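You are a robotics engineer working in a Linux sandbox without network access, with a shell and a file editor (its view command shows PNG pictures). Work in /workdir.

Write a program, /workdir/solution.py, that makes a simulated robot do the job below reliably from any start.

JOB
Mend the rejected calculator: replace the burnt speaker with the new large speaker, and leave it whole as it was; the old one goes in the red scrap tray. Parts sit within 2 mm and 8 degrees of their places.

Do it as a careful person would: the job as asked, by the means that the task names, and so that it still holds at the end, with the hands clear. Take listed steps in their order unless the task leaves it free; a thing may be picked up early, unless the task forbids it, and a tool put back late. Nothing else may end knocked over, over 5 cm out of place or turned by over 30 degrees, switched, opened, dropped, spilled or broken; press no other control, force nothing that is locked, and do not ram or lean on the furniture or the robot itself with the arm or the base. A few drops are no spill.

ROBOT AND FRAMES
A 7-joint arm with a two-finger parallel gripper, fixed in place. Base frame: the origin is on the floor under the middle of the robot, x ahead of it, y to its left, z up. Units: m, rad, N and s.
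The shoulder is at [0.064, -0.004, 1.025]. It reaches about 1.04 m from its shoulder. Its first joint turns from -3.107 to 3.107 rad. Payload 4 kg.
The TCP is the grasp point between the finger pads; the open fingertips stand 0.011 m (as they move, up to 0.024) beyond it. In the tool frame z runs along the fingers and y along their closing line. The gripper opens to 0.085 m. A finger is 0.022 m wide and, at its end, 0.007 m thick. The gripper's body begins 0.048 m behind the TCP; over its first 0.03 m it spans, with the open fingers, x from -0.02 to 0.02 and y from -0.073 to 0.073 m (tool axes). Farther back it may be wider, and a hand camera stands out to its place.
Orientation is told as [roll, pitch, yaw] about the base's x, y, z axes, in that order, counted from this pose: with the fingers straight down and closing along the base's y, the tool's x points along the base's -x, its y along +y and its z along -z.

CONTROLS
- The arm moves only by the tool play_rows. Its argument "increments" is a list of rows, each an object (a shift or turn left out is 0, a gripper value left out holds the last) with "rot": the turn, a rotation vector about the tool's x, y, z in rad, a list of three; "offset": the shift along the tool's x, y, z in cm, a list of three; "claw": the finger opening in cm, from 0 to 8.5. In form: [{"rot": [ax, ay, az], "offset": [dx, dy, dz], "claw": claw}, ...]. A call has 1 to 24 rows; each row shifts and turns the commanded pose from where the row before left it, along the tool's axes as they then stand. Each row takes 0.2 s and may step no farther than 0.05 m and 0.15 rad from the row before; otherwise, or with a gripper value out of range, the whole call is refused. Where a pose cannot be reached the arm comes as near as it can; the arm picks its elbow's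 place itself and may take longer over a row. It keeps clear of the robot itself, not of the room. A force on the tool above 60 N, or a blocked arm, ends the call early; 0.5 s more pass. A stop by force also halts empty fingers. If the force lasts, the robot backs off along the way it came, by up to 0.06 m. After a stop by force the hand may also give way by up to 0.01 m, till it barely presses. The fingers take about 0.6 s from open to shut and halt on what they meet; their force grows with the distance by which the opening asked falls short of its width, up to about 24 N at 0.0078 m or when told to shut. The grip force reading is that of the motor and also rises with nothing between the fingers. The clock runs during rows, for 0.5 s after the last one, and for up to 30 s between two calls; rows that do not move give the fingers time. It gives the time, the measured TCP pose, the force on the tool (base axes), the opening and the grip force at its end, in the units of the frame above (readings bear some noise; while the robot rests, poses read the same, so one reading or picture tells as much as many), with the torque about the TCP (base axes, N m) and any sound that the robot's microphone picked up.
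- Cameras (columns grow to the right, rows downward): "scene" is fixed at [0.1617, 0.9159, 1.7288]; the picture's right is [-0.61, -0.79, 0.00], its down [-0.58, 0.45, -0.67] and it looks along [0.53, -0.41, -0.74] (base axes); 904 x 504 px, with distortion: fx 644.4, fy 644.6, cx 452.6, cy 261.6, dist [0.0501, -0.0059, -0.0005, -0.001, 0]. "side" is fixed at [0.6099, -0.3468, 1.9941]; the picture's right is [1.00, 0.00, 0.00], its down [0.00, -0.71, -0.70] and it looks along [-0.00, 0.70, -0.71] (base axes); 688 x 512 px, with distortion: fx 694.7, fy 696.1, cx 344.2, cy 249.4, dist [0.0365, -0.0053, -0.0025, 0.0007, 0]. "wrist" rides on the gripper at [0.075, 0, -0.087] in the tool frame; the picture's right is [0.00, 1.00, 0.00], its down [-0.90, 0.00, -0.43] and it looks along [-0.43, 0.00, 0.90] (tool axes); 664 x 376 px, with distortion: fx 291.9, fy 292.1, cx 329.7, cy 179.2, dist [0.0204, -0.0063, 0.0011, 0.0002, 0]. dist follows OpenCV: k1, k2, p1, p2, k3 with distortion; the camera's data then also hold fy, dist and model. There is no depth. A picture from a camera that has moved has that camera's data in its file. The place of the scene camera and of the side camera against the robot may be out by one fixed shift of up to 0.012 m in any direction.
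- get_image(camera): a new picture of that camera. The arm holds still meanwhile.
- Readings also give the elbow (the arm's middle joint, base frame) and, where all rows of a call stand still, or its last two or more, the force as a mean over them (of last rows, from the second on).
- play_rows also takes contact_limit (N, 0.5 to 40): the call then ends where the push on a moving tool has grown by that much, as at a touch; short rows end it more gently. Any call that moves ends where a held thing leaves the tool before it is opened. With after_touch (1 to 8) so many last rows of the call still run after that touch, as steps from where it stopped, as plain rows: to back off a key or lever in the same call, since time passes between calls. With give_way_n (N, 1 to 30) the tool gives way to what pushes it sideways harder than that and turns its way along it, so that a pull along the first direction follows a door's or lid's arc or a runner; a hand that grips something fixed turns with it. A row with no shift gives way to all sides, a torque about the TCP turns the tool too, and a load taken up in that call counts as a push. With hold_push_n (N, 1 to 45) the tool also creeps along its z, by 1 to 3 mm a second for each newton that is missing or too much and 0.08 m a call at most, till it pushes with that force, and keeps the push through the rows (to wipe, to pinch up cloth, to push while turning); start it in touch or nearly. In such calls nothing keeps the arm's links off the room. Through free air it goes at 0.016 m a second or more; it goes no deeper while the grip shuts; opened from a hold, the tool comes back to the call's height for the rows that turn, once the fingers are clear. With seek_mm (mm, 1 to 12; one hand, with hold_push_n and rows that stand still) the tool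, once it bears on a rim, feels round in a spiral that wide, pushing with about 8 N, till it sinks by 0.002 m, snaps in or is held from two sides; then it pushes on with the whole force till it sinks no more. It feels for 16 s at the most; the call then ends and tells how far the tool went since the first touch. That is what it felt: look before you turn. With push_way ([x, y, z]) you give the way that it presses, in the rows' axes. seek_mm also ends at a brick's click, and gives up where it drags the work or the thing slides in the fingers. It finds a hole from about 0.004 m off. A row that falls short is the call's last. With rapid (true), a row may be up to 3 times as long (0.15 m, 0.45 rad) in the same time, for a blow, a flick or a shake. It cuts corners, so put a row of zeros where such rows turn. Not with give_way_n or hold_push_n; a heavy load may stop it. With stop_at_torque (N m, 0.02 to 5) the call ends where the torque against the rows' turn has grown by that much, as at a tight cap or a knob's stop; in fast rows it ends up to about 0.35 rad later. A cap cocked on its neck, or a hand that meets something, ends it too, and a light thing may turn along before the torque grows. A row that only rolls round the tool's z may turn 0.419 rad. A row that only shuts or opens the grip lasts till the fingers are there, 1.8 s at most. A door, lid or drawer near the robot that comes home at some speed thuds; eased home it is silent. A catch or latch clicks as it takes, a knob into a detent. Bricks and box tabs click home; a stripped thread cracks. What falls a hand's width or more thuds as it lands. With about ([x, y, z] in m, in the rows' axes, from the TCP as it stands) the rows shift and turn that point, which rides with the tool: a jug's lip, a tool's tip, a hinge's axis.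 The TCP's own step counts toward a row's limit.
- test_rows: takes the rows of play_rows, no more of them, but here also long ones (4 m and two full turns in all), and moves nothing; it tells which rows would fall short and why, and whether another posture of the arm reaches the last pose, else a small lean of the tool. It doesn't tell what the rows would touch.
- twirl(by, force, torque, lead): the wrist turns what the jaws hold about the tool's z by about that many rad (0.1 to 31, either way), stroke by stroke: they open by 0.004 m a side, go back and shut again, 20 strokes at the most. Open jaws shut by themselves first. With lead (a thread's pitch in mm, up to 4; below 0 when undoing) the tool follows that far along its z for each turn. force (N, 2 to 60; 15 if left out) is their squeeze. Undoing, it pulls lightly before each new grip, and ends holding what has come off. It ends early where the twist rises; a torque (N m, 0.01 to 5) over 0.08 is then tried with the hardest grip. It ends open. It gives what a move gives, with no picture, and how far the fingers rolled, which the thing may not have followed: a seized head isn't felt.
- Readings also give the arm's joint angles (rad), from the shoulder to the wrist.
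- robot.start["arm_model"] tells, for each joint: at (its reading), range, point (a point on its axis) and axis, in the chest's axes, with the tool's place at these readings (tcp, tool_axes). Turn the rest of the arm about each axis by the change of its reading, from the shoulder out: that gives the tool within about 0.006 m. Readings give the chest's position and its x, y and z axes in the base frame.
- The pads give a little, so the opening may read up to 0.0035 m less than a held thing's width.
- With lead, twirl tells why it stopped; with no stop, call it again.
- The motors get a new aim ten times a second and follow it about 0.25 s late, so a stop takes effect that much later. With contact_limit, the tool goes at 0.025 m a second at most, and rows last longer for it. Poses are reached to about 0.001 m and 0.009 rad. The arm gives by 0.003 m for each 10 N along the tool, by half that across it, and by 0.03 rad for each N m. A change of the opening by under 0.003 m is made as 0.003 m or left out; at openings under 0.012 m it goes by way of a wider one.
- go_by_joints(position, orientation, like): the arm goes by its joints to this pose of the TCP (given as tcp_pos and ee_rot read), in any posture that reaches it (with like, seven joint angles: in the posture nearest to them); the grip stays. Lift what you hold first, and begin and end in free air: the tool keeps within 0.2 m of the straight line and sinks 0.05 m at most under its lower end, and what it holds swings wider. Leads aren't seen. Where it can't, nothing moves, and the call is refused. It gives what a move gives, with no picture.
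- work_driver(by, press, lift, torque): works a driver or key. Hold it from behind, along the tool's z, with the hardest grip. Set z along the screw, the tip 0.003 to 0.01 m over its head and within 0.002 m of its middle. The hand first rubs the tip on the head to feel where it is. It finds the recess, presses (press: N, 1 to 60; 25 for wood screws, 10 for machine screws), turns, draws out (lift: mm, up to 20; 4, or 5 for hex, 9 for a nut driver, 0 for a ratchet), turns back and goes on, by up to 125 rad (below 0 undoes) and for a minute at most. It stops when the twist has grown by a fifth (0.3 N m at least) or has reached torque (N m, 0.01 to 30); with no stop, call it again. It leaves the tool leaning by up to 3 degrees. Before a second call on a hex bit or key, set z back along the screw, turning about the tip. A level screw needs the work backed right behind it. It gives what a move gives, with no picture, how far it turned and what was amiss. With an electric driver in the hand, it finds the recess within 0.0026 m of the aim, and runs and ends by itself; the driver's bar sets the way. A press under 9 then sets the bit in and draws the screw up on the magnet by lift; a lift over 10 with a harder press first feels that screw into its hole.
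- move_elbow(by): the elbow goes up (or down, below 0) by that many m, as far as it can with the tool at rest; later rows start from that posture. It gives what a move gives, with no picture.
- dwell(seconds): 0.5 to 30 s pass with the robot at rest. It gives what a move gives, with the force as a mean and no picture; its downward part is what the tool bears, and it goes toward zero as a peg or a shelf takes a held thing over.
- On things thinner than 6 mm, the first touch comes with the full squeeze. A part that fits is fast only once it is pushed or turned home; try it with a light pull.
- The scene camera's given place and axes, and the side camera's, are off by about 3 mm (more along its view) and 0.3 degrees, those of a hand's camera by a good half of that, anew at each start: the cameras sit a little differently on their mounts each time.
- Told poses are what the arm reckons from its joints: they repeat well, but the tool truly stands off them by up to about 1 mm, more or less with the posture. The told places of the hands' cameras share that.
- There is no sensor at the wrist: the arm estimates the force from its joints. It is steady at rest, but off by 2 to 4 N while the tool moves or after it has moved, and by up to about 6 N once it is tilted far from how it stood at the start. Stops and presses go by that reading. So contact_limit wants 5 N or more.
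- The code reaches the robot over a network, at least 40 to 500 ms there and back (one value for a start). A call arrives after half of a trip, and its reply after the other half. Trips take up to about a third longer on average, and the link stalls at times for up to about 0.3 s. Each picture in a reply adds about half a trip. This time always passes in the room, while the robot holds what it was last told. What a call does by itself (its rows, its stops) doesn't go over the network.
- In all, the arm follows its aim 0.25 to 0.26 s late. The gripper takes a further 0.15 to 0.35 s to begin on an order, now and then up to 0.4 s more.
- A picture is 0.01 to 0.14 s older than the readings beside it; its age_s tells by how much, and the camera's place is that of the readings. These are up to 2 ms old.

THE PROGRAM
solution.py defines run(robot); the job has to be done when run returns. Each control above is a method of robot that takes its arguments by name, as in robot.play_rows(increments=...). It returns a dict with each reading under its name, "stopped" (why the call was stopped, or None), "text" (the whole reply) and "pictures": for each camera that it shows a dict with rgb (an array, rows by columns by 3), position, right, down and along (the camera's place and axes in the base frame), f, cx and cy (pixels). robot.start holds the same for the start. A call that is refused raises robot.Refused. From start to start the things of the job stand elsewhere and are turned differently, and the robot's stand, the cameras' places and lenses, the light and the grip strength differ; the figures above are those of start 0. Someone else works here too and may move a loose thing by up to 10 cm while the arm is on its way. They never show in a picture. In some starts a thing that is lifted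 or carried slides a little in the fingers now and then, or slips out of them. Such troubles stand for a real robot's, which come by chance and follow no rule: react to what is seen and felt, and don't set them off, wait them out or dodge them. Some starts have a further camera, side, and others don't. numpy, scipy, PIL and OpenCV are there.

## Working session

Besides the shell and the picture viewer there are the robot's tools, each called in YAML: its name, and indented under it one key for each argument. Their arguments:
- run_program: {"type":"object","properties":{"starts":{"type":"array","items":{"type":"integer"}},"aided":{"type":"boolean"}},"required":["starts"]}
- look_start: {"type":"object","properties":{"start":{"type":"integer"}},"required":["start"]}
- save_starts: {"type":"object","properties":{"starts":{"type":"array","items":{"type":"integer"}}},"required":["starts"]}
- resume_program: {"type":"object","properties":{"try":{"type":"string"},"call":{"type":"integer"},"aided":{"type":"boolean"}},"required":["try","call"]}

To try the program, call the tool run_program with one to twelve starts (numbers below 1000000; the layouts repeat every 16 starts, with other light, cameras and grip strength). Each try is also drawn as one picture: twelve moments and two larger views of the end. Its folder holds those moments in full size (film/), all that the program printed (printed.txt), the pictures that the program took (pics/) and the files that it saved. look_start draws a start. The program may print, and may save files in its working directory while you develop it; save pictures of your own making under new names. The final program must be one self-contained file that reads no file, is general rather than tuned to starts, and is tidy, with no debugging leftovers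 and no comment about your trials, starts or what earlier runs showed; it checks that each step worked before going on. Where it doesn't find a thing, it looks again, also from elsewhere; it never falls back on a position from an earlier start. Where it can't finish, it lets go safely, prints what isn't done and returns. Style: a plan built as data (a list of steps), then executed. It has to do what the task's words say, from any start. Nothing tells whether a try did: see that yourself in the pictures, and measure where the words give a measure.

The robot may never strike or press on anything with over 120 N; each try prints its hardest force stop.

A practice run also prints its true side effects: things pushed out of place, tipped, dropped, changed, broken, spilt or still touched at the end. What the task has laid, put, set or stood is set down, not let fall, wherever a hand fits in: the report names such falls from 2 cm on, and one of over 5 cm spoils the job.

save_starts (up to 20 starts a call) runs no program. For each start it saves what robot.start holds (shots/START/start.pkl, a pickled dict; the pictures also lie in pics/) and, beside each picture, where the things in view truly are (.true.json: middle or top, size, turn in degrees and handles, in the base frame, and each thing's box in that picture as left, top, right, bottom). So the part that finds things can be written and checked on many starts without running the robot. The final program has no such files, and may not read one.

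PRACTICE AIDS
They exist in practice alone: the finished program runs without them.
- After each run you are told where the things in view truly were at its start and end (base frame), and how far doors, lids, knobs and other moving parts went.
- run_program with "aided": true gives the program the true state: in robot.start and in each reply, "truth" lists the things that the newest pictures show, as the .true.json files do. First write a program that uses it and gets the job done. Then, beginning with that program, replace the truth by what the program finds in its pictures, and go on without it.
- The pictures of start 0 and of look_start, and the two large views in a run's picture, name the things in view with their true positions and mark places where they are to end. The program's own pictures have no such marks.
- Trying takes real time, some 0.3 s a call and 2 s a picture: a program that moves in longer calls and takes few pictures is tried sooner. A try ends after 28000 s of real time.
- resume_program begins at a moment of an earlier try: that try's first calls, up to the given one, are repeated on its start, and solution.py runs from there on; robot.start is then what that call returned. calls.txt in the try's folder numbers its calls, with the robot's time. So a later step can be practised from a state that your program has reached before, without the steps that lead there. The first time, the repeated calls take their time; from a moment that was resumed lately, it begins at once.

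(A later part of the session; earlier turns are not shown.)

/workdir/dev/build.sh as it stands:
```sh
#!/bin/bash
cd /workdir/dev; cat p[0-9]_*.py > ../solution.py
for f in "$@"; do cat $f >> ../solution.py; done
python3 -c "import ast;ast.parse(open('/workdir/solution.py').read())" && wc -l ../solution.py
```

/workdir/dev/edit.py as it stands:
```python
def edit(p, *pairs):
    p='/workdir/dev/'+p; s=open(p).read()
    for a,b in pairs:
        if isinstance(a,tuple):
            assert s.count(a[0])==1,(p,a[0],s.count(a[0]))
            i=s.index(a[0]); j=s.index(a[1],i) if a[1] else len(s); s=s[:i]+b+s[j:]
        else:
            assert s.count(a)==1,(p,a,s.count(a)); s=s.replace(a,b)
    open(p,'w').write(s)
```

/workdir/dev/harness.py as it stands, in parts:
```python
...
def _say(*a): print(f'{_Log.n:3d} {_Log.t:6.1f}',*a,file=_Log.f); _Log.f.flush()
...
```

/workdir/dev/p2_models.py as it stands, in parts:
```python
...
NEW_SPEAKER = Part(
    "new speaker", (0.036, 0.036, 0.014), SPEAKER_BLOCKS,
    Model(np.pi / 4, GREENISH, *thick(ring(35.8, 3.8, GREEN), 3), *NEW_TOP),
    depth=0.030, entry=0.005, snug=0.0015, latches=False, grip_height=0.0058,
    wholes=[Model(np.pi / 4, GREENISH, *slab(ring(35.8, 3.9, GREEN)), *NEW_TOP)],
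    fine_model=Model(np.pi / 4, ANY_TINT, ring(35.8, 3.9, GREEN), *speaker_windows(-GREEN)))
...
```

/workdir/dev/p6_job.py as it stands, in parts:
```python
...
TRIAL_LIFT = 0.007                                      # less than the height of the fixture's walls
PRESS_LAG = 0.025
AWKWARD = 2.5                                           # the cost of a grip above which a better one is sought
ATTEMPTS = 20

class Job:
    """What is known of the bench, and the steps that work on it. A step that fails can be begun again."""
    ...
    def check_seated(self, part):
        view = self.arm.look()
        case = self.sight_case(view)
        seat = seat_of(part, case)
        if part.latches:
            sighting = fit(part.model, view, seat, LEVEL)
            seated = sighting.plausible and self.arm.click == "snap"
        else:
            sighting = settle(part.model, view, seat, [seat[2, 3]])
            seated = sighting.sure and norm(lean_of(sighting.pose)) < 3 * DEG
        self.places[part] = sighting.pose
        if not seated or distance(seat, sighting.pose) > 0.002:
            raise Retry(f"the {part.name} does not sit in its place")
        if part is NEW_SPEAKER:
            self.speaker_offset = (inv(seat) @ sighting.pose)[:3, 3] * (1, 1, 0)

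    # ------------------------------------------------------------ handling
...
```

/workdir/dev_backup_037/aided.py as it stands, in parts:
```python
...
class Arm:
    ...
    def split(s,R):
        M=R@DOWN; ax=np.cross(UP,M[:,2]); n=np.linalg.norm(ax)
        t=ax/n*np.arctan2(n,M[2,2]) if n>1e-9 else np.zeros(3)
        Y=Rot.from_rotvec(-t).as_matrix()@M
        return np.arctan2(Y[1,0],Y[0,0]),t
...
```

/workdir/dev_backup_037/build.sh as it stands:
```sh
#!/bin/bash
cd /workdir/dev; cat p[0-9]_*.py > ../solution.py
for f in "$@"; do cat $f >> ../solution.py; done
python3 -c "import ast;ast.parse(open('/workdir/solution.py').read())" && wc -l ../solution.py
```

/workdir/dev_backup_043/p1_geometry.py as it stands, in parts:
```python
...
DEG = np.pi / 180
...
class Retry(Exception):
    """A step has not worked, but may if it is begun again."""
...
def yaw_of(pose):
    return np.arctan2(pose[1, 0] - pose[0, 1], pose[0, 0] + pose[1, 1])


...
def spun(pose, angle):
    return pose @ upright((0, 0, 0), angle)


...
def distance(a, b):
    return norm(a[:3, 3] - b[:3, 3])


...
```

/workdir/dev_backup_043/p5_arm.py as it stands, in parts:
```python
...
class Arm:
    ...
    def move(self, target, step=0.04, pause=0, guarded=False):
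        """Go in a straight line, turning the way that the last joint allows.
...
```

```bash
cd /workdir; cp solution.py solution_045.py; awk '/STEP put the new/{f=1} /STEP put the ret/{f=0} f' runs/040_start166/log.txt | cut -c1-150; ls runs/045_start188 runs/045_start188/pics | head -30
```

```text
119  183.3 STEP put the new speaker in
120  188.1    arm (162.7,-81.7,25.6 y-83.8 l0.1,0.0) lag 0.6 F[ 0.5 -0.3  1.2] op 29.2 q7 0.54 dev 0.19  
121  188.1    look wrist 29
121  188.1  settle (163.0,-81.6,-40.0 y51.2 l-0.0,-0.0) m 0.94 s 0.65
121  188.1  resight new speaker True (163.0,-81.6,-40.0 y51.2 l-0.0,-0.0) 
122  191.4    arm (162.5,-81.3,-15.5 y-83.8 l-0.0,-0.0) lag -0.2 F[0.  0.8 0.3] op 29.2 q7 0.55 dev 0.20  
123  191.4    look wrist 30
123  191.4  settle (163.1,-82.2,-40.0 y51.1 l-0.0,-0.0) m 0.90 s 0.57
123  191.4  resight new speaker True (163.1,-82.2,-40.0 y51.1 l-0.0,-0.0) 
123  191.4  grip new speaker (163.1,-82.2,-35.3 y-83.9 l-0.0,-0.0) w 18 op 29 plain 0.00 awk 0.28
124  193.8    arm (163.9,-82.4,-35.1 y-83.8 l-0.0,-0.0) lag 0.2 F[-0.5 -1.1 -0.3] op 29.2 q7 0.56 dev 0.20  
125  195.3    arm (163.5,-82.3,-34.4 y-83.8 l0.1,0.1) lag 0.8 F[-1.  -0.8  2.4] op 18.0 q7 0.56 dev 0.20  
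126  196.9    arm (163.5,-82.0,17.7 y-83.8 l-0.0,-0.0) lag 0.1 F[-0.4 -0.2  0. ] op 18.0 q7 0.53 dev 0.18  
127  200.2    arm (-0.4,-0.6,17.8 y0.1 l-0.1,-0.0) lag 0.2 F[0.6 0.2 0.1] op 18.0 q7 1.47 dev -0.05  
128  200.2    look wrist 31
128  200.2  infingers new speaker (-1.0,-0.7,12.3 y0.1 l-0.1,-0.0) m 0.74 held [-0.3  0.2 -5.6] [ 0.  -0.1  0. ] 
128  200.2  casefit (-0.1,0.5,0.3 y0.0 l0.0,0.0) m 0.88 s 0.67
129  202.8    arm (0.6,0.2,-16.5 y0.1 l0.1,0.3) lag -0.2 F[-0.9 -0.4 -0.1] op 18.0 q7 1.48 dev -0.04  
130  202.8    look wrist 32
130  202.8  infingers new speaker (0.1,0.3,-22.2 y0.1 l0.1,0.3) m 0.75 held [-0.2  0.2 -5.6] [ 0.  -0.1  0. ] 
130  202.8  casefit (0.1,0.5,0.1 y0.0 l0.0,0.0) m 0.81 s 0.55
131  204.8    arm (1.2,0.3,-16.2 y0.0 l-0.3,-0.0) lag -0.1 F[-0.5  0.2  0.3] op 18.0 q7 1.48 dev -0.04  
132  206.0    arm (1.0,0.6,-20.4 y0.0 l-0.3,-0.0) lag -0.3 F[-1.3 -1.   0.4] op 18.0 q7 1.48 dev -0.04  
133  207.3    arm (1.1,0.5,-23.8 y0.0 l-0.3,-0.0) lag 0.3 F[-0.5 -0.8  1.7] op 18.0 q7 1.48 dev -0.04  
134  208.5    arm (1.1,1.2,-24.0 y0.1 l-0.1,-0.1) lag 4.1 F[-1.4 -1.9  7.5] op 18.0 q7 1.47 dev -0.05  
134  208.5  sink 0.4
135  209.6    arm (1.2,0.1,-23.9 y0.1 l-0.2,-0.1) lag 0.6 F[ 0.1 -0.8  1.4] op 18.0 q7 1.47 dev -0.05  
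136  211.0    arm (1.1,0.3,-24.0 y0.1 l-0.2,-0.1) lag 0.5 F[ 0.2 -0.6  0.8] op 29.2 q7 1.47 dev -0.05  
137  212.7    arm (0.7,0.7,25.1 y0.1 l-0.2,-0.1) lag 0.1 F[ 0.3 -0.8 -2. ] op 29.2 q7 1.47 dev -0.05  
138  212.7    look wrist 33
138  212.7  casefit (0.0,0.6,0.1 y0.0 l0.0,0.0) m 0.90 s 0.66
138  212.7  settle (0.6,0.5,-29.9 y5.8 l-0.0,-0.0) m 0.96 s 0.65
runs/045_start188:
calls.txt
film
film.png
pics
printed.txt
solution.py

runs/045_start188/pics:
000_scene.json
000_scene.png
000_side.json
000_side.png
000_wrist.json
000_wrist.png
003_wrist.json
003_wrist.png
007_wrist.json
007_wrist.png
009_wrist.json
009_wrist.png
012_wrist.json
012_wrist.png
028_wrist.json
028_wrist.png
030_wrist.json
030_wrist.png
033_wrist.json
033_wrist.png
037_wrist.json
```

View /workdir/runs/045_start188/film.png

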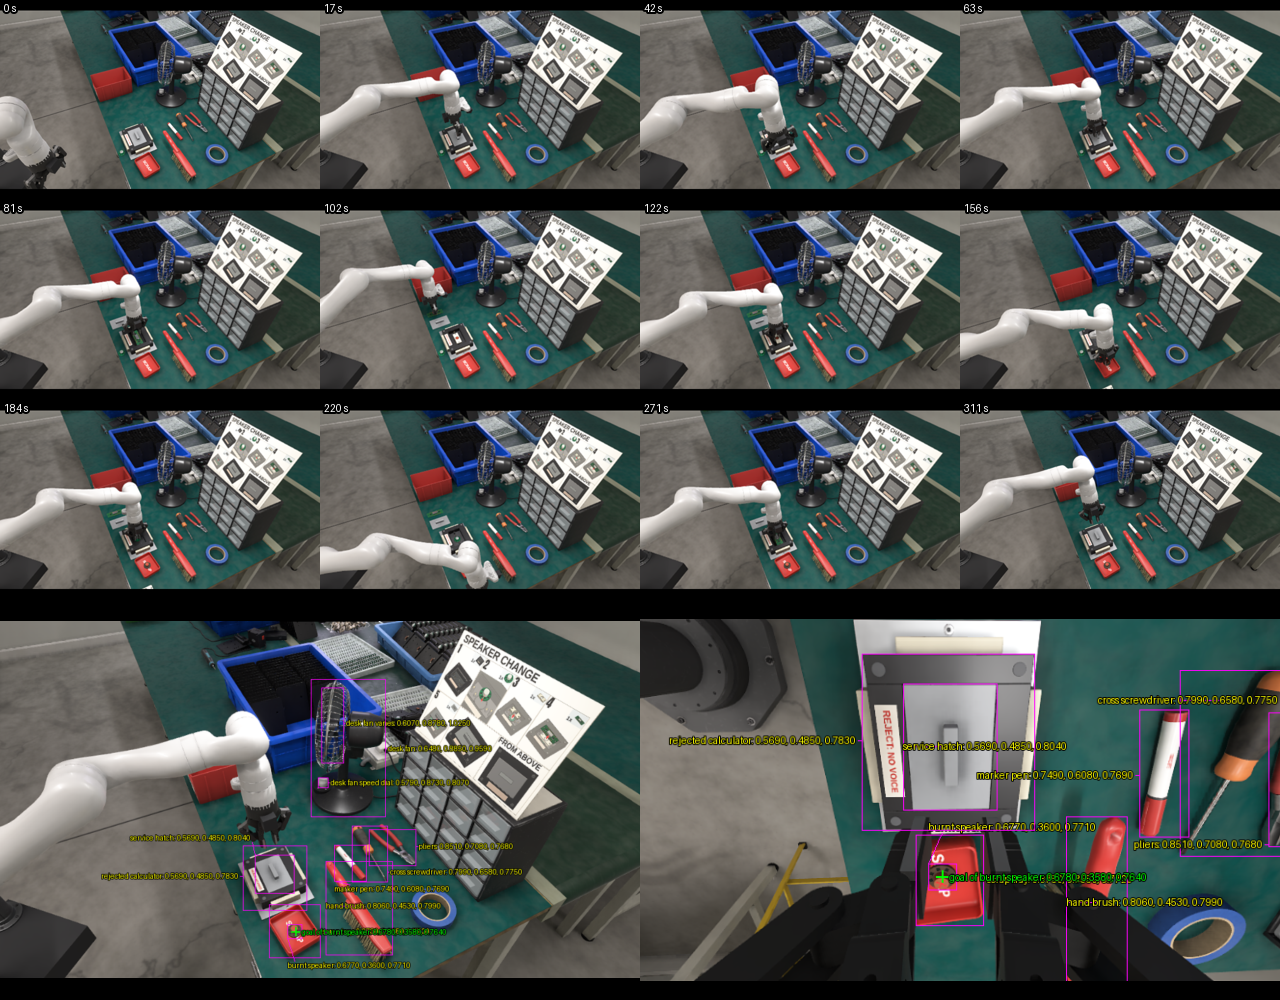

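```bash
cd /workdir; python3 - <<'E'
exec(open('/workdir/dev/edit.py').read())
edit('p6_job.py',
("""        if not seated or distance(seat, sighting.pose) > 0.002:
            raise Retry(f"the {part.name} does not sit in its place")
        if part is NEW_SPEAKER:
            self.speaker_offset = (inv(seat) @ sighting.pose)[:3, 3] * (1, 1, 0)
""","""        error = inv(seat) @ sighting.pose
        if not seated or norm(error[:3, 3]) > SHIFT_LIMIT or abs(yaw_of(error)) > TURN_LIMIT:
            raise Retry(f"the {part.name} does not sit in its place")
        if part is NEW_SPEAKER:
            self.speaker_offset = error[:3, 3] * (1, 1, 0)
"""),
("PRESS_LAG = 0.025\n","PRESS_LAG = 0.025\nSHIFT_LIMIT, TURN_LIMIT = 0.002, 7 * DEG                # of a part in its seat\n"))
E
cat > dev/x_askew.py <<'E'

_lu=Job.line_up; _turns=[10,-16,21]
def _line_up(s,p):
    _lu(s,p)
    if p is NEW_SPEAKER and _turns:
        t=_turns.pop(0); _say('SAB turn',t); s.arm.move(spun(s.arm.aim,t*DEG),pause=1)
Job.line_up=_line_up
E
dev/build.sh harness.py x_askew.py
```

```text
1708 ../solution.py
```

run_program:
  starts: [2,12]
  aided: true

```text
start 2: the program ran to its end; ended at 319 s after 291 calls; force stops 0; side effects: none; picture: runs/046_start2/film.png
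truly, at the start (base frame, m): large speaker middle [0.486, 0.338, 0.767], turned 91.0 degrees; service hatch middle [0.428, 0.485, 0.804], turned -45.0 degrees; red scrap tray top [0.597, 0.293, 0.764], turned -54.0 degrees; rejected calculator middle [0.428, 0.485, 0.783], turned -45.0 degrees
truly, at the end (base frame, m): large speaker middle [0.428, 0.484, 0.777], turned 91.0 degrees; service hatch middle [0.428, 0.484, 0.804], turned -45.0 degrees; burnt speaker middle [0.598, 0.294, 0.771], turned -54.0 degrees; red scrap tray top [0.597, 0.293, 0.764], turned -54.0 degrees; rejected calculator middle [0.428, 0.484, 0.783], turned -45.0 degrees; marker pen middle [0.608, 0.608, 0.769], turned -39.0 degrees; hand brush middle [0.665, 0.453, 0.799], turned -42.0 degrees; scrap tray middle [0.597, 0.293, 0.772], turned -54.0 degrees; cross screwdriver middle [0.657, 0.658, 0.775], turned -49.0 degrees; pliers middle [0.71, 0.708, 0.768], turned -37.0 degrees; desk fan vanes middle [0.466, 0.878, 1.025], turned to 0.0 degrees (shut 0.0, open 180.0); desk fan speed dial middle [0.437, 0.873, 0.807], turned to 0.0 degrees (shut 0.0, open 120.0); desk fan middle [0.506, 0.885, 0.959], turned -80.0 degrees
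truly, parts that move: desk fan vanes turns from 0 (shut) to 180 (open) degrees: 0 at the start, 0 to 0 on the way, 0 at the end; desk fan speed dial turns from 0 (shut) to 120 (open) degrees: 0 at the start, 0 to 0 on the way, 0 at the end; top drawer unit drawer slides from 0 (shut) to 455 (open) mm: 0 at the start, 0 to 0 on the way, 0 at the end
put the new speaker in: the new speaker does not sit in its place
put the new speaker in: the new speaker does not sit in its place
put the new speaker in: the new speaker does not sit in its place
put the voice board back: the voice board is not where it was
The calculator has its new speaker and is whole again; the burnt one is in the scrap tray.
calls 291 pics 68 t 318 cpu 16

start 12: the program ran to its end; ended at 424 s after 285 calls; force stops 0; side effects: none; picture: runs/046_start12/film.png
truly, at the start (base frame, m): large speaker middle [0.523, 0.384, 0.767], turned -47.0 degrees; service hatch middle [0.569, 0.485, 0.804], turned -45.0 degrees; red scrap tray top [0.678, 0.358, 0.764], turned -38.0 degrees
truly, at the end (base frame, m): large speaker middle [0.569, 0.485, 0.777], turned 45.0 degrees; service hatch middle [0.569, 0.484, 0.804], turned -45.0 degrees; burnt speaker middle [0.677, 0.359, 0.771], turned -38.0 degrees; red scrap tray top [0.678, 0.358, 0.764], turned -38.0 degrees; rejected calculator middle [0.569, 0.484, 0.783], turned -45.0 degrees; scrap tray middle [0.678, 0.358, 0.772], turned -38.0 degrees; marker pen middle [0.749, 0.608, 0.769], turned -39.0 degrees; hand brush middle [0.806, 0.453, 0.799], turned -42.0 degrees; cross screwdriver middle [0.799, 0.658, 0.775], turned -49.0 degrees; pliers middle [0.851, 0.708, 0.768], turned -37.0 degrees; desk fan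 vanes middle [0.607, 0.878, 1.025], turned to 0.0 degrees (shut 0.0, open 180.0); desk fan speed dial middle [0.579, 0.873, 0.807], turned to 0.0 degrees (shut 0.0, open 120.0); desk fan middle [0.648, 0.885, 0.959], turned -80.0 degrees
truly, parts that move: desk fan vanes turns from 0 (shut) to 180 (open) degrees: 0 at the start, 0 to 0 on the way, 0 at the end; desk fan speed dial turns from 0 (shut) to 120 (open) degrees: 0 at the start, 0 to 0 on the way, 0 at the end; top drawer unit drawer slides from 0 (shut) to 455 (open) mm: 0 at the start, 0 to 0 on the way, 0 at the end
put the new speaker in: the new speaker does not sit in its place
put the new speaker in: the new speaker does not sit in its place
put the new speaker in: the new speaker does not sit in its place
The calculator has its new speaker and is whole again; the burnt one is in the scrap tray.
calls 285 pics 67 t 424 cpu 18
```

```bash
cd /workdir; dev/build.sh; awk 'length>120' solution.py | wc -l; grep -nE "pickle|open\(|truth|SABOTAGE|_Log" solution.py; md5sum solution.py
```

```text
1614 ../solution.py
0
0f2306f844d53410d9ad0d346dd9d574  solution.py
```

run_program:
  starts: [194,195,196,197,198,199,200,201,202,203,204,205]

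```text
start 194: the program ran to its end; ended at 252 s after 218 calls; force stops 0; side effects: none; picture: runs/047_start194/film.png
truly, at the start (base frame, m): large speaker middle [0.486, 0.338, 0.767], turned 91.0 degrees; service hatch middle [0.428, 0.485, 0.804], turned -45.0 degrees; red scrap tray top [0.597, 0.293, 0.764], turned -54.0 degrees; scrap tray middle [0.597, 0.293, 0.772], turned -54.0 degrees
truly, at the end (base frame, m): large speaker middle [0.427, 0.484, 0.777], turned 90.0 degrees; service hatch middle [0.428, 0.484, 0.804], turned -45.0 degrees; burnt speaker middle [0.597, 0.294, 0.771], turned -54.0 degrees; red scrap tray top [0.597, 0.293, 0.764], turned -54.0 degrees; rejected calculator middle [0.428, 0.484, 0.783], turned -45.0 degrees; marker pen middle [0.608, 0.608, 0.769], turned -39.0 degrees; hand brush middle [0.665, 0.453, 0.799], turned -42.0 degrees; scrap tray middle [0.597, 0.293, 0.772], turned -54.0 degrees; cross screwdriver middle [0.657, 0.658, 0.775], turned -49.0 degrees; pliers middle [0.71, 0.708, 0.768], turned -37.0 degrees; desk fan vanes middle [0.466, 0.878, 1.025], turned to 0.0 degrees (shut 0.0, open 180.0); desk fan speed dial middle [0.437, 0.873, 0.807], turned to 0.0 degrees (shut 0.0, open 120.0); desk fan middle [0.506, 0.885, 0.959], turned -80.0 degrees
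truly, parts that move: desk fan vanes turns from 0 (shut) to 180 (open) degrees: 0 at the start, 0 to 0 on the way, 0 at the end; desk fan speed dial turns from 0 (shut) to 120 (open) degrees: 0 at the start, 0 to 0 on the way, 0 at the end; top drawer unit drawer slides from 0 (shut) to 455 (open) mm: 0 at the start, 0 to 0 on the way, 0 at the end
The calculator has its new speaker and is whole again; the burnt one is in the scrap tray.

start 195: the program ran to its end; ended at 316 s after 224 calls; force stops 0; side effects: none; picture: runs/047_start195/film.png
truly, at the start (base frame, m): large speaker middle [0.562, 0.313, 0.767], turned 135.0 degrees; service hatch middle [0.499, 0.484, 0.804], turned -45.0 degrees; red scrap tray top [0.709, 0.288, 0.764], turned -33.0 degrees; rejected calculator middle [0.499, 0.484, 0.783], turned -45.0 degrees
truly, at the end (base frame, m): large speaker middle [0.499, 0.484, 0.777], turned -134.0 degrees; service hatch middle [0.499, 0.484, 0.804], turned -45.0 degrees; burnt speaker middle [0.708, 0.287, 0.771], turned -34.0 degrees; red scrap tray top [0.709, 0.288, 0.764], turned -33.0 degrees; rejected calculator middle [0.499, 0.484, 0.783], turned -45.0 degrees; marker pen middle [0.679, 0.608, 0.769], turned -39.0 degrees; hand brush middle [0.736, 0.452, 0.799], turned -42.0 degrees; cross screwdriver middle [0.728, 0.658, 0.775], turned -49.0 degrees; scrap tray middle [0.709, 0.288, 0.772], turned -33.0 degrees; pliers middle [0.781, 0.708, 0.768], turned -37.0 degrees; desk fan vanes middle [0.537, 0.877, 1.025], turned to 0.0 degrees (shut 0.0, open 180.0); desk fan speed dial middle [0.508, 0.873, 0.807], turned to 0.0 degrees (shut 0.0, open 120.0); desk fan middle [0.578, 0.885, 0.959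], turned -80.0 degrees
truly, parts that move: desk fan vanes turns from 0 (shut) to 180 (open) degrees: 0 at the start, 0 to 0 on the way, 0 at the end; desk fan speed dial turns from 0 (shut) to 120 (open) degrees: 0 at the start, 0 to 0 on the way, 0 at the end; top drawer unit drawer slides from 0 (shut) to 455 (open) mm: 0 at the start, 0 to 0 on the way, 0 at the end
put the voice board back: the voice board slipped out of the fingers
put the voice board back: the voice board is not where it was
The calculator has its new speaker and is whole again; the burnt one is in the scrap tray.

start 196: the program ran to its end; ended at 271 s after 223 calls; force stops 0; side effects: none; picture: runs/047_start196/film.png
truly, at the start (base frame, m): large speaker middle [0.539, 0.33, 0.767], turned 27.0 degrees; service hatch middle [0.463, 0.52, 0.804], turned -45.0 degrees; red scrap tray top [0.614, 0.412, 0.764], turned -90.0 degrees; scrap tray middle [0.614, 0.412, 0.772], turned -90.0 degrees
truly, at the end (base frame, m): large speaker middle [0.463, 0.519, 0.777], turned 89.0 degrees; service hatch middle [0.463, 0.519, 0.804], turned -45.0 degrees; burnt speaker middle [0.613, 0.412, 0.771], turned -45.0 degrees; red scrap tray top [0.614, 0.413, 0.764], turned -90.0 degrees; rejected calculator middle [0.463, 0.519, 0.783], turned -45.0 degrees; scrap tray middle [0.614, 0.413, 0.772], turned -90.0 degrees; marker pen middle [0.643, 0.644, 0.769], turned -39.0 degrees; hand brush middle [0.7, 0.488, 0.799], turned -42.0 degrees; cross screwdriver middle [0.693, 0.693, 0.775], turned -49.0 degrees; pliers middle [0.745, 0.743, 0.768], turned -37.0 degrees; desk fan vanes middle [0.501, 0.913, 1.025], turned to 0.0 degrees (shut 0.0, open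 180.0); desk fan speed dial middle [0.473, 0.908, 0.807], turned to 0.0 degrees (shut 0.0, open 120.0); desk fan middle [0.542, 0.92, 0.959], turned -80.0 degrees
truly, parts that move: desk fan vanes turns from 0 (shut) to 180 (open) degrees: 0 at the start, 0 to 0 on the way, 0 at the end; desk fan speed dial turns from 0 (shut) to 120 (open) degrees: 0 at the start, 0 to 0 on the way, 0 at the end
The calculator has its new speaker and is whole again; the burnt one is in the scrap tray.

start 197: the program ran to its end; ended at 280 s after 227 calls; force stops 0; side effects: none; picture: runs/047_start197/film.png
truly, at the start (base frame, m): large speaker middle [0.434, 0.295, 0.767], turned 1.0 degrees; service hatch middle [0.392, 0.449, 0.804], turned -45.0 degrees; red scrap tray top [0.567, 0.235, 0.764], turned -27.0 degrees; scrap tray middle [0.567, 0.235, 0.772], turned -27.0 degrees
truly, at the end (base frame, m): large speaker middle [0.392, 0.449, 0.777], turned 90.0 degrees; service hatch middle [0.392, 0.449, 0.804], turned -45.0 degrees; burnt speaker middle [0.564, 0.237, 0.771], turned -27.0 degrees; red scrap tray top [0.567, 0.235, 0.764], turned -27.0 degrees; rejected calculator middle [0.392, 0.449, 0.783], turned -45.0 degrees; marker pen middle [0.573, 0.573, 0.769], turned -39.0 degrees; hand brush middle [0.629, 0.417, 0.799], turned -42.0 degrees; scrap tray middle [0.567, 0.235, 0.772], turned -27.0 degrees; cross screwdriver middle [0.622, 0.622, 0.775], turned -49.0 degrees; pliers middle [0.675, 0.672, 0.768], turned -37.0 degrees; desk fan vanes middle [0.43, 0.842, 1.025], turned to 0.0 degrees (shut 0.0, open 180.0); desk fan speed dial middle [0.402, 0.837, 0.807], turned to 0.0 degrees (shut 0.0, open 120.0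); desk fan middle [0.471, 0.85, 0.959], turned -80.0 degrees
truly, parts that move: desk fan vanes turns from 0 (shut) to 180 (open) degrees: 0 at the start, 0 to 0 on the way, 0 at the end; desk fan speed dial turns from 0 (shut) to 120 (open) degrees: 0 at the start, 0 to 0 on the way, 0 at the end
lay the burnt speaker in the scrap tray: the burnt speaker slipped out of the fingers
lay the burnt speaker in the scrap tray: the burnt speaker is not where it was
The calculator has its new speaker and is whole again; the burnt one is in the scrap tray.

start 198: the program ran to its end; ended at 268 s after 212 calls; force stops 0; side effects: none; picture: runs/047_start198/film.png
truly, at the start (base frame, m): large speaker middle [0.52, 0.276, 0.767], turned -174.0 degrees; service hatch middle [0.463, 0.449, 0.804], turned -45.0 degrees; red scrap tray top [0.63, 0.329, 0.764], turned -173.0 degrees; rejected calculator middle [0.463, 0.449, 0.783], turned -45.0 degrees
truly, at the end (base frame, m): large speaker middle [0.463, 0.449, 0.777], turned -90.0 degrees; service hatch middle [0.463, 0.449, 0.804], turned -45.0 degrees; burnt speaker middle [0.63, 0.328, 0.771], turned -37.0 degrees; red scrap tray top [0.63, 0.329, 0.764], turned -173.0 degrees; rejected calculator middle [0.463, 0.449, 0.783], turned -45.0 degrees; scrap tray middle [0.63, 0.329, 0.772], turned -173.0 degrees; marker pen middle [0.643, 0.573, 0.769], turned -39.0 degrees; hand brush middle [0.7, 0.417, 0.799], turned -42.0 degrees; cross screwdriver middle [0.693, 0.623, 0.775], turned -49.0 degrees; pliers middle [0.745, 0.672, 0.768], turned -37.0 degrees; desk fan vanes middle [0.501, 0.842, 1.025], turned to 0.0 degrees (shut 0.0, open 180.0); desk fan speed dial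 middle [0.473, 0.837, 0.807], turned to 0.0 degrees (shut 0.0, open 120.0); desk fan middle [0.542, 0.85, 0.959], turned -80.0 degrees
truly, parts that move: desk fan vanes turns from 0 (shut) to 180 (open) degrees: 0 at the start, 0 to 0 on the way, 0 at the end; desk fan speed dial turns from 0 (shut) to 120 (open) degrees: 0 at the start, 0 to 0 on the way, 0 at the end; top drawer unit drawer slides from 0 (shut) to 455 (open) mm: 0 at the start, 0 to 0 on the way, 0 at the end
The calculator has its new speaker and is whole again; the burnt one is in the scrap tray.

start 199: the program ran to its end; ended at 261 s after 223 calls; force stops 0; side effects: none; picture: runs/047_start199/film.png
truly, at the start (base frame, m): large speaker middle [0.601, 0.352, 0.767], turned 114.0 degrees; service hatch middle [0.534, 0.52, 0.804], turned -45.0 degrees; red scrap tray top [0.703, 0.424, 0.764], turned -49.0 degrees
truly, at the end (base frame, m): large speaker middle [0.534, 0.52, 0.777], turned 135.0 degrees; service hatch middle [0.534, 0.52, 0.804], turned -45.0 degrees; burnt speaker middle [0.7, 0.424, 0.771], turned -49.0 degrees; red scrap tray top [0.703, 0.424, 0.764], turned -49.0 degrees; rejected calculator middle [0.534, 0.52, 0.783], turned -45.0 degrees; scrap tray middle [0.703, 0.424, 0.772], turned -49.0 degrees; marker pen middle [0.714, 0.644, 0.769], turned -39.0 degrees; hand brush middle [0.771, 0.488, 0.799], turned -42.0 degrees; cross screwdriver middle [0.763, 0.693, 0.775], turned -49.0 degrees; pliers middle [0.816, 0.743, 0.768], turned -37.0 degrees; desk fan vanes middle [0.572, 0.913, 1.025], turned to 0.0 degrees (shut 0.0, open 180.0); desk fan speed dial middle [0.543, 0.908, 0.807], turned to 0.0 degrees (shut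 0.0, open 120.0); desk fan middle [0.613, 0.92, 0.959], turned -80.0 degrees
truly, parts that move: desk fan vanes turns from 0 (shut) to 180 (open) degrees: 0 at the start, 0 to 0 on the way, 0 at the end; desk fan speed dial turns from 0 (shut) to 120 (open) degrees: 0 at the start, 0 to 0 on the way, 0 at the end
The calculator has its new speaker and is whole again; the burnt one is in the scrap tray.

start 200: the program ran to its end; ended at 256 s after 212 calls; force stops 0; side effects: none; picture: runs/047_start200/film.png
truly, at the start (base frame, m): large speaker middle [0.543, 0.316, 0.767], turned -105.0 degrees; service hatch middle [0.428, 0.414, 0.804], turned -45.0 degrees; red scrap tray top [0.62, 0.235, 0.764], turned -26.0 degrees; scrap tray middle [0.62, 0.235, 0.772], turned -26.0 degrees
truly, at the end (base frame, m): large speaker middle [0.427, 0.414, 0.777], turned -90.0 degrees; service hatch middle [0.427, 0.414, 0.804], turned -45.0 degrees; burnt speaker middle [0.62, 0.235, 0.771], turned -26.0 degrees; red scrap tray top [0.62, 0.235, 0.764], turned -26.0 degrees; rejected calculator middle [0.427, 0.414, 0.783], turned -45.0 degrees; marker pen middle [0.608, 0.538, 0.769], turned -39.0 degrees; hand brush middle [0.665, 0.382, 0.799], turned -42.0 degrees; scrap tray middle [0.62, 0.235, 0.772], turned -26.0 degrees; cross screwdriver middle [0.657, 0.587, 0.775], turned -49.0 degrees; pliers middle [0.71, 0.637, 0.768], turned -37.0 degrees; desk fan vanes middle [0.466, 0.807, 1.025], turned to 0.0 degrees (shut 0.0, open 180.0); desk fan speed dial middle [0.437, 0.802, 0.807], turned to 0.0 degrees (shut 0.0, open 120.0); desk fan middle [0.507, 0.814, 0.959], turned -80.0 degrees
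truly, parts that move: desk fan vanes turns from 0 (shut) to 180 (open) degrees: 0 at the start, 0 to 0 on the way, 0 at the end; desk fan speed dial turns from 0 (shut) to 120 (open) degrees: 0 at the start, 0 to 0 on the way, 0 at the end
The calculator has its new speaker and is whole again; the burnt one is in the scrap tray.

start 201: the program ran to its end; ended at 275 s after 234 calls; force stops 0; side effects: none; picture: runs/047_start201/film.png
truly, at the start (base frame, m): large speaker middle [0.525, 0.362, 0.767], turned -32.0 degrees; service hatch middle [0.463, 0.52, 0.804], turned -45.0 degrees; red scrap tray top [0.641, 0.405, 0.764], turned -60.0 degrees
truly, at the end (base frame, m): large speaker middle [0.463, 0.52, 0.777], turned 0.0 degrees; service hatch middle [0.463, 0.52, 0.804], turned -45.0 degrees; burnt speaker middle [0.641, 0.407, 0.771], turned -61.0 degrees; red scrap tray top [0.641, 0.406, 0.764], turned -60.0 degrees; rejected calculator middle [0.463, 0.52, 0.783], turned -45.0 degrees; scrap tray middle [0.641, 0.406, 0.772], turned -60.0 degrees; marker pen middle [0.643, 0.644, 0.769], turned -39.0 degrees; hand brush middle [0.7, 0.488, 0.799], turned -42.0 degrees; cross screwdriver middle [0.693, 0.693, 0.775], turned -49.0 degrees; pliers middle [0.745, 0.743, 0.768], turned -37.0 degrees; desk fan vanes middle [0.501, 0.913, 1.025], turned to 0.0 degrees (shut 0.0, open 180.0); desk fan speed dial middle [0.473, 0.908, 0.807], turned to 0.0 degrees (shut 0.0, open 120.0); desk fan middle [0.542, 0.92, 0.959], turned -80.0 degrees
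truly, parts that move: desk fan vanes turns from 0 (shut) to 180 (open) degrees: 0 at the start, 0 to 0 on the way, 0 at the end; desk fan speed dial turns from 0 (shut) to 120 (open) degrees: 0 at the start, 0 to 0 on the way, 0 at the end
put the new speaker in: the new speaker is not where it was
put the new speaker in: the new speaker slipped out of the fingers
put the new speaker in: the new speaker is not where it was
The calculator has its new speaker and is whole again; the burnt one is in the scrap tray.

start 202: the program ran to its end; ended at 241 s after 211 calls; force stops 0; side effects: none; picture: runs/047_start202/film.png
truly, at the start (base frame, m): large speaker middle [0.565, 0.343, 0.767], turned -70.0 degrees; service hatch middle [0.498, 0.485, 0.804], turned -45.0 degrees; red scrap tray top [0.659, 0.272, 0.764], turned -59.0 degrees; rejected calculator middle [0.498, 0.485, 0.783], turned -45.0 degrees; scrap tray middle [0.659, 0.272, 0.772], turned -59.0 degrees
truly, at the end (base frame, m): large speaker middle [0.498, 0.484, 0.777], turned -45.0 degrees; service hatch middle [0.498, 0.484, 0.804], turned -45.0 degrees; burnt speaker middle [0.658, 0.273, 0.771], turned -59.0 degrees; red scrap tray top [0.659, 0.272, 0.764], turned -59.0 degrees; rejected calculator middle [0.498, 0.484, 0.783], turned -45.0 degrees; marker pen middle [0.679, 0.608, 0.769], turned -39.0 degrees; hand brush middle [0.735, 0.453, 0.799], turned -42.0 degrees; scrap tray middle [0.659, 0.272, 0.772], turned -59.0 degrees; cross screwdriver middle [0.728, 0.658, 0.775], turned -49.0 degrees; pliers middle [0.781, 0.708, 0.768], turned -37.0 degrees; desk fan vanes middle [0.536, 0.878, 1.025], turned to 0.0 degrees (shut 0.0, open 180.0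); desk fan speed dial middle [0.508, 0.873, 0.807], turned to 0.0 degrees (shut 0.0, open 120.0); desk fan middle [0.577, 0.885, 0.959], turned -80.0 degrees
truly, parts that move: desk fan vanes turns from 0 (shut) to 180 (open) degrees: 0 at the start, 0 to 0 on the way, 0 at the end; desk fan speed dial turns from 0 (shut) to 120 (open) degrees: 0 at the start, 0 to 0 on the way, 0 at the end; top drawer unit drawer slides from 0 (shut) to 455 (open) mm: 0 at the start, 0 to 0 on the way, 0 at the end
The calculator has its new speaker and is whole again; the burnt one is in the scrap tray.

start 203: the program ran to its end; ended at 270 s after 236 calls; force stops 0; side effects: none; picture: runs/047_start203/film.png
truly, at the start (base frame, m): large speaker middle [0.553, 0.381, 0.767], turned -6.0 degrees; service hatch middle [0.499, 0.555, 0.804], turned -45.0 degrees; red scrap tray top [0.696, 0.406, 0.764], turned -71.0 degrees; rejected calculator middle [0.499, 0.555, 0.783], turned -45.0 degrees
truly, at the end (base frame, m): large speaker middle [0.499, 0.555, 0.777], turned 45.0 degrees; service hatch middle [0.499, 0.555, 0.804], turned -45.0 degrees; burnt speaker middle [0.694, 0.404, 0.771], turned -27.0 degrees; red scrap tray top [0.697, 0.406, 0.764], turned -71.0 degrees; rejected calculator middle [0.499, 0.555, 0.783], turned -45.0 degrees; marker pen middle [0.679, 0.679, 0.769], turned -39.0 degrees; hand brush middle [0.736, 0.523, 0.799], turned -42.0 degrees; scrap tray middle [0.697, 0.406, 0.772], turned -71.0 degrees; cross screwdriver middle [0.728, 0.728, 0.775], turned -49.0 degrees; pliers middle [0.781, 0.778, 0.768], turned -37.0 degrees; desk fan vanes middle [0.537, 0.948, 1.025], turned to 0.0 degrees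 (shut 0.0, open 180.0); desk fan speed dial middle [0.508, 0.943, 0.807], turned to 0.0 degrees (shut 0.0, open 120.0); desk fan middle [0.578, 0.955, 0.959], turned -80.0 degrees
truly, parts that move: desk fan vanes turns from 0 (shut) to 180 (open) degrees: 0 at the start, 0 to 0 on the way, 0 at the end; desk fan speed dial turns from 0 (shut) to 120 (open) degrees: 0 at the start, 0 to 0 on the way, 0 at the end; top drawer unit drawer slides from 0 (shut) to 455 (open) mm: 0 at the start, 0 to 0 on the way, 0 at the end
take the voice board out: the voice board slipped out of the fingers
take the voice board out: the voice board is not where it was
put the retainer back: the retainer is not where it was
The calculator has its new speaker and is whole again; the burnt one is in the scrap tray.

start 204: the program ran to its end; ended at 287 s after 214 calls; force stops 0; side effects: none; picture: runs/047_start204/film.png
truly, at the start (base frame, m): large speaker middle [0.523, 0.384, 0.767], turned -47.0 degrees; service hatch middle [0.569, 0.485, 0.804], turned -45.0 degrees; red scrap tray top [0.678, 0.358, 0.764], turned -38.0 degrees
truly, at the end (base frame, m): large speaker middle [0.569, 0.484, 0.777], turned 45.0 degrees; service hatch middle [0.569, 0.484, 0.804], turned -45.0 degrees; burnt speaker middle [0.678, 0.359, 0.771], turned -38.0 degrees; red scrap tray top [0.678, 0.358, 0.764], turned -38.0 degrees; rejected calculator middle [0.569, 0.484, 0.783], turned -45.0 degrees; scrap tray middle [0.678, 0.358, 0.772], turned -38.0 degrees; marker pen middle [0.749, 0.608, 0.769], turned -39.0 degrees; hand brush middle [0.806, 0.453, 0.799], turned -42.0 degrees; cross screwdriver middle [0.799, 0.658, 0.775], turned -49.0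 degrees; pliers middle [0.851, 0.708, 0.768], turned -37.0 degrees; desk fan vanes middle [0.607, 0.878, 1.025], turned to 0.0 degrees (shut 0.0, open 180.0); desk fan speed dial middle [0.579, 0.873, 0.807], turned to 0.0 degrees (shut 0.0, open 120.0); desk fan middle [0.648, 0.885, 0.959], turned -80.0 degrees
truly, parts that move: desk fan vanes turns from 0 (shut) to 180 (open) degrees: 0 at the start, 0 to 0 on the way, 0 at the end; desk fan speed dial turns from 0 (shut) to 120 (open) degrees: 0 at the start, 0 to 0 on the way, 0 at the end; top drawer unit drawer slides from 0 (shut) to 455 (open) mm: 0 at the start, 0 to 0 on the way, 0 at the end
The calculator has its new speaker and is whole again; the burnt one is in the scrap tray.

start 205: the program ran to its end; ended at 292 s after 220 calls; force stops 0; side effects: none; picture: runs/047_start205/film.png
truly, at the start (base frame, m): large speaker middle [0.495, 0.361, 0.767], turned -91.0 degrees; service hatch middle [0.392, 0.449, 0.804], turned -45.0 degrees; red scrap tray top [0.562, 0.278, 0.764], turned 25.0 degrees; scrap tray middle [0.562, 0.278, 0.772], turned 25.0 degrees; rejected calculator middle [0.392, 0.449, 0.783], turned -45.0 degrees; hand brush middle [0.63, 0.417, 0.799], turned -42.0 degrees
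truly, at the end (base frame, m): large speaker middle [0.392, 0.449, 0.777], turned -90.0 degrees; service hatch middle [0.392, 0.449, 0.804], turned -45.0 degrees; burnt speaker middle [0.562, 0.278, 0.771], turned -66.0 degrees; red scrap tray top [0.562, 0.278, 0.764], turned 25.0 degrees; rejected calculator middle [0.392, 0.449, 0.783], turned -45.0 degrees; marker pen middle [0.573, 0.573, 0.769], turned -39.0 degrees; hand brush middle [0.63, 0.417, 0.799], turned -42.0 degrees; scrap tray middle [0.562, 0.278, 0.772], turned 25.0 degrees; cross screwdriver middle [0.622, 0.622, 0.775], turned -49.0 degrees; pliers middle [0.675, 0.672, 0.768], turned -37.0 degrees; desk fan vanes middle [0.431, 0.842, 1.025], turned to 0.0 degrees (shut 0.0, open 180.0); desk fan speed dial middle [0.402, 0.837, 0.807], turned to 0.0 degrees (shut 0.0, open 120.0); desk fan middle [0.471, 0.849, 0.959], turned -80.0 degrees
truly, parts that move: desk fan vanes turns from 0 (shut) to 180 (open) degrees: 0 at the start, 0 to 0 on the way, 0 at the end; desk fan speed dial turns from 0 (shut) to 120 (open) degrees: 0 at the start, 0 to 0 on the way, 0 at the end
The calculator has its new speaker and is whole again; the burnt one is in the scrap tray.
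```

```bash
cd /workdir; tail -22 runs/047_start195/calls.txt | cut -c1-160; cat runs/047_start195/pics/$(ls runs/047_start195/pics | grep json | tail -1) | head -c 600
```

```text
203 288.6 s get_image
204 291.3 s play_rows
205 291.6 s get_image
206 293.7 s play_rows
207 295.2 s play_rows
208 296.8 s play_rows
209 300.3 s play_rows
210 300.6 s get_image
211 302.1 s play_rows
212 302.4 s get_image
213 303.9 s play_rows
214 305.0 s play_rows
215 306.2 s play_rows
216 307.4 s play_rows
217 308.4 s play_rows
218 309.4 s play_rows
219 310.4 s play_rows
220 311.6 s play_rows
221 313.1 s play_rows
222 314.5 s play_rows
223 314.8 s get_image
224 316.3 s play_rows
{"position": [0.4459, 0.5366, 0.9368], "right": [0.7064, 0.7078, -0.0], "down": [0.6385, -0.6373, 0.4315], "along": [0.3055, -0.3048, -0.9021], "f": 291.9, "cx": 329.7, "cy": 179.2, "fy": 292.1, "dist": [0.0204, -0.0063, 0.0011, 0.0002, 0], "model": "radial", "age_s": 0.048}
```

```bash
cd /workdir; cat > dev/t_final.py <<'E'
import glob,sys,cv2,numpy as np,os
tiles=[]
for d in sorted(glob.glob('/workdir/runs/'+sys.argv[1])):
    C=[l.split() for l in open(d+'/calls.txt') if l[:1].isdigit()]
    pics=[i for i,c in enumerate(C) if c[-1]=='get_image']
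    checks=[int(C[b][0]) for a,b in zip(pics,pics[1:]) if b-a>=7][-4:]
    row=[]
    for n in checks:
        im=cv2.imread(f'{d}/pics/{n:03d}_wrist.png')[60:330,190:470]; im=(255*(im/255.)**0.7).astype(np.uint8)
        im=cv2.resize(im,(200,193),interpolation=cv2.INTER_AREA); cv2.putText(im,f"{d.split('start')[1]}:{n}",(2,12),0,0.45,(0,255,255)); row.append(im)
    tiles.append(np.hstack(row))
cv2.imwrite('/workdir/pics/z.png',np.vstack([np.hstack(tiles[i:i+2]) for i in range(0,len(tiles),2)]))
E
python3 dev/t_final.py '047*'
```

```text
[ WARN:0@0.024] global loadsave.cpp:275 findDecoder imread_('/workdir/runs/047_start194/pics/168_wrist.png'): can't open/read file: check file path/integrity
Traceback (most recent call last):
  File "/workdir/dev/t_final.py", line 9, in <module>
    im=cv2.imread(f'{d}/pics/{n:03d}_wrist.png')[60:330,190:470]; im=(255*(im/255.)**0.7).astype(np.uint8)
       ~~~~~~~~~~~~~~~~~~~~~~~~~~~~~~~~~~~~~~~~~^^^^^^^^^^^^^^^^
TypeError: 'NoneType' object is not subscriptable
```

View /workdir/pics/z.png

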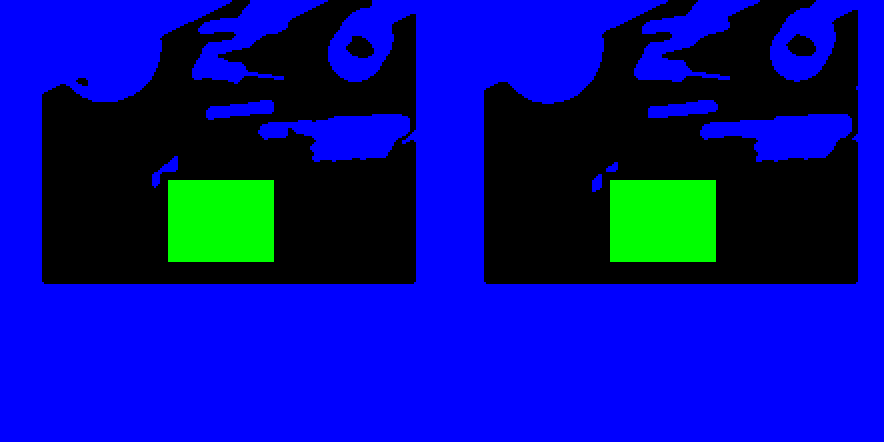

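```bash
cd /workdir; ls runs/047_start194/pics | grep png | tr '\n' ' '; echo; grep get_image runs/047_start194/calls.txt | cut -d' ' -f1 | tr '\n' ' '; echo; ls runs/047_start194/film; cat runs/047_start194/film/*.true.json 2>/dev/null | head -c 300; df -h /workdir | tail -1
```

```text
000_scene.png 000_side.png 000_wrist.png 003_wrist.png 007_wrist.png 009_wrist.png 012_wrist.png 026_wrist.png 028_wrist.png 031_wrist.png 035_wrist.png 037_wrist.png 049_wrist.png 053_wrist.png 062_wrist.png 066_wrist.png 068_wrist.png 077_wrist.png 081_wrist.png 090_wrist.png 094_wrist.png 097_wrist.png 107_wrist.png 111_wrist.png 120_wrist.png 123_wrist.png 126_wrist.png 131_wrist.png 134_wrist.png 135_wrist.png 144_wrist.png 145_wrist.png 147_wrist.png 149_wrist.png 155_wrist.png 157_wrist.png 159_wrist.png 161_wrist.png 170_wrist.png 174_wrist.png 176_wrist.png 182_wrist.png 184_wrist.png 196_wrist.png 199_wrist.png 201_wrist.png 207_wrist.png 209_wrist.png 211_wrist.png 213_wrist.png 225_wrist.png 229_wrist.png 231_wrist.png 236_wrist.png 238_wrist.png 249_wrist.png 
2 5 7 9 21 23 25 28 30 40 43 51 54 56 64 67 75 78 80 89 92 100 103 105 110 112 113 121 122 124 126 131 133 135 137 145 148 150 155 157 168 171 173 178 180 182 184 195 198 200 205 207 217 
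00_0s.png
01_20s.png
02_37s.png
03_56s.png
04_75s.png
05_93s.png
06_110s.png
07_131s.png
08_156s.png
09_184s.png
10_217s.png
11_252s.png
/dev/vda        252G   16G   67G  19% /
```

```bash
cd /workdir; python3 - <<'E'
s=open('dev/t_final.py').read()
s=s.replace("checks=[int(C[b][0]) for a,b in zip(pics,pics[1:]) if b-a>=7][-4:]","F=[f for f in sorted(glob.glob(d+'/pics/*_wrist.png')) if '/000_' not in f]; assert len(F)==len(pics)\n    checks=[int(F[k+1][-13:-10]) for k,(a,b) in enumerate(zip(pics,pics[1:])) if b-a>=7][-4:]")
open('dev/t_final.py','w').write(s)
E
python3 dev/t_final.py '047*' && echo written
```

```text
written
```

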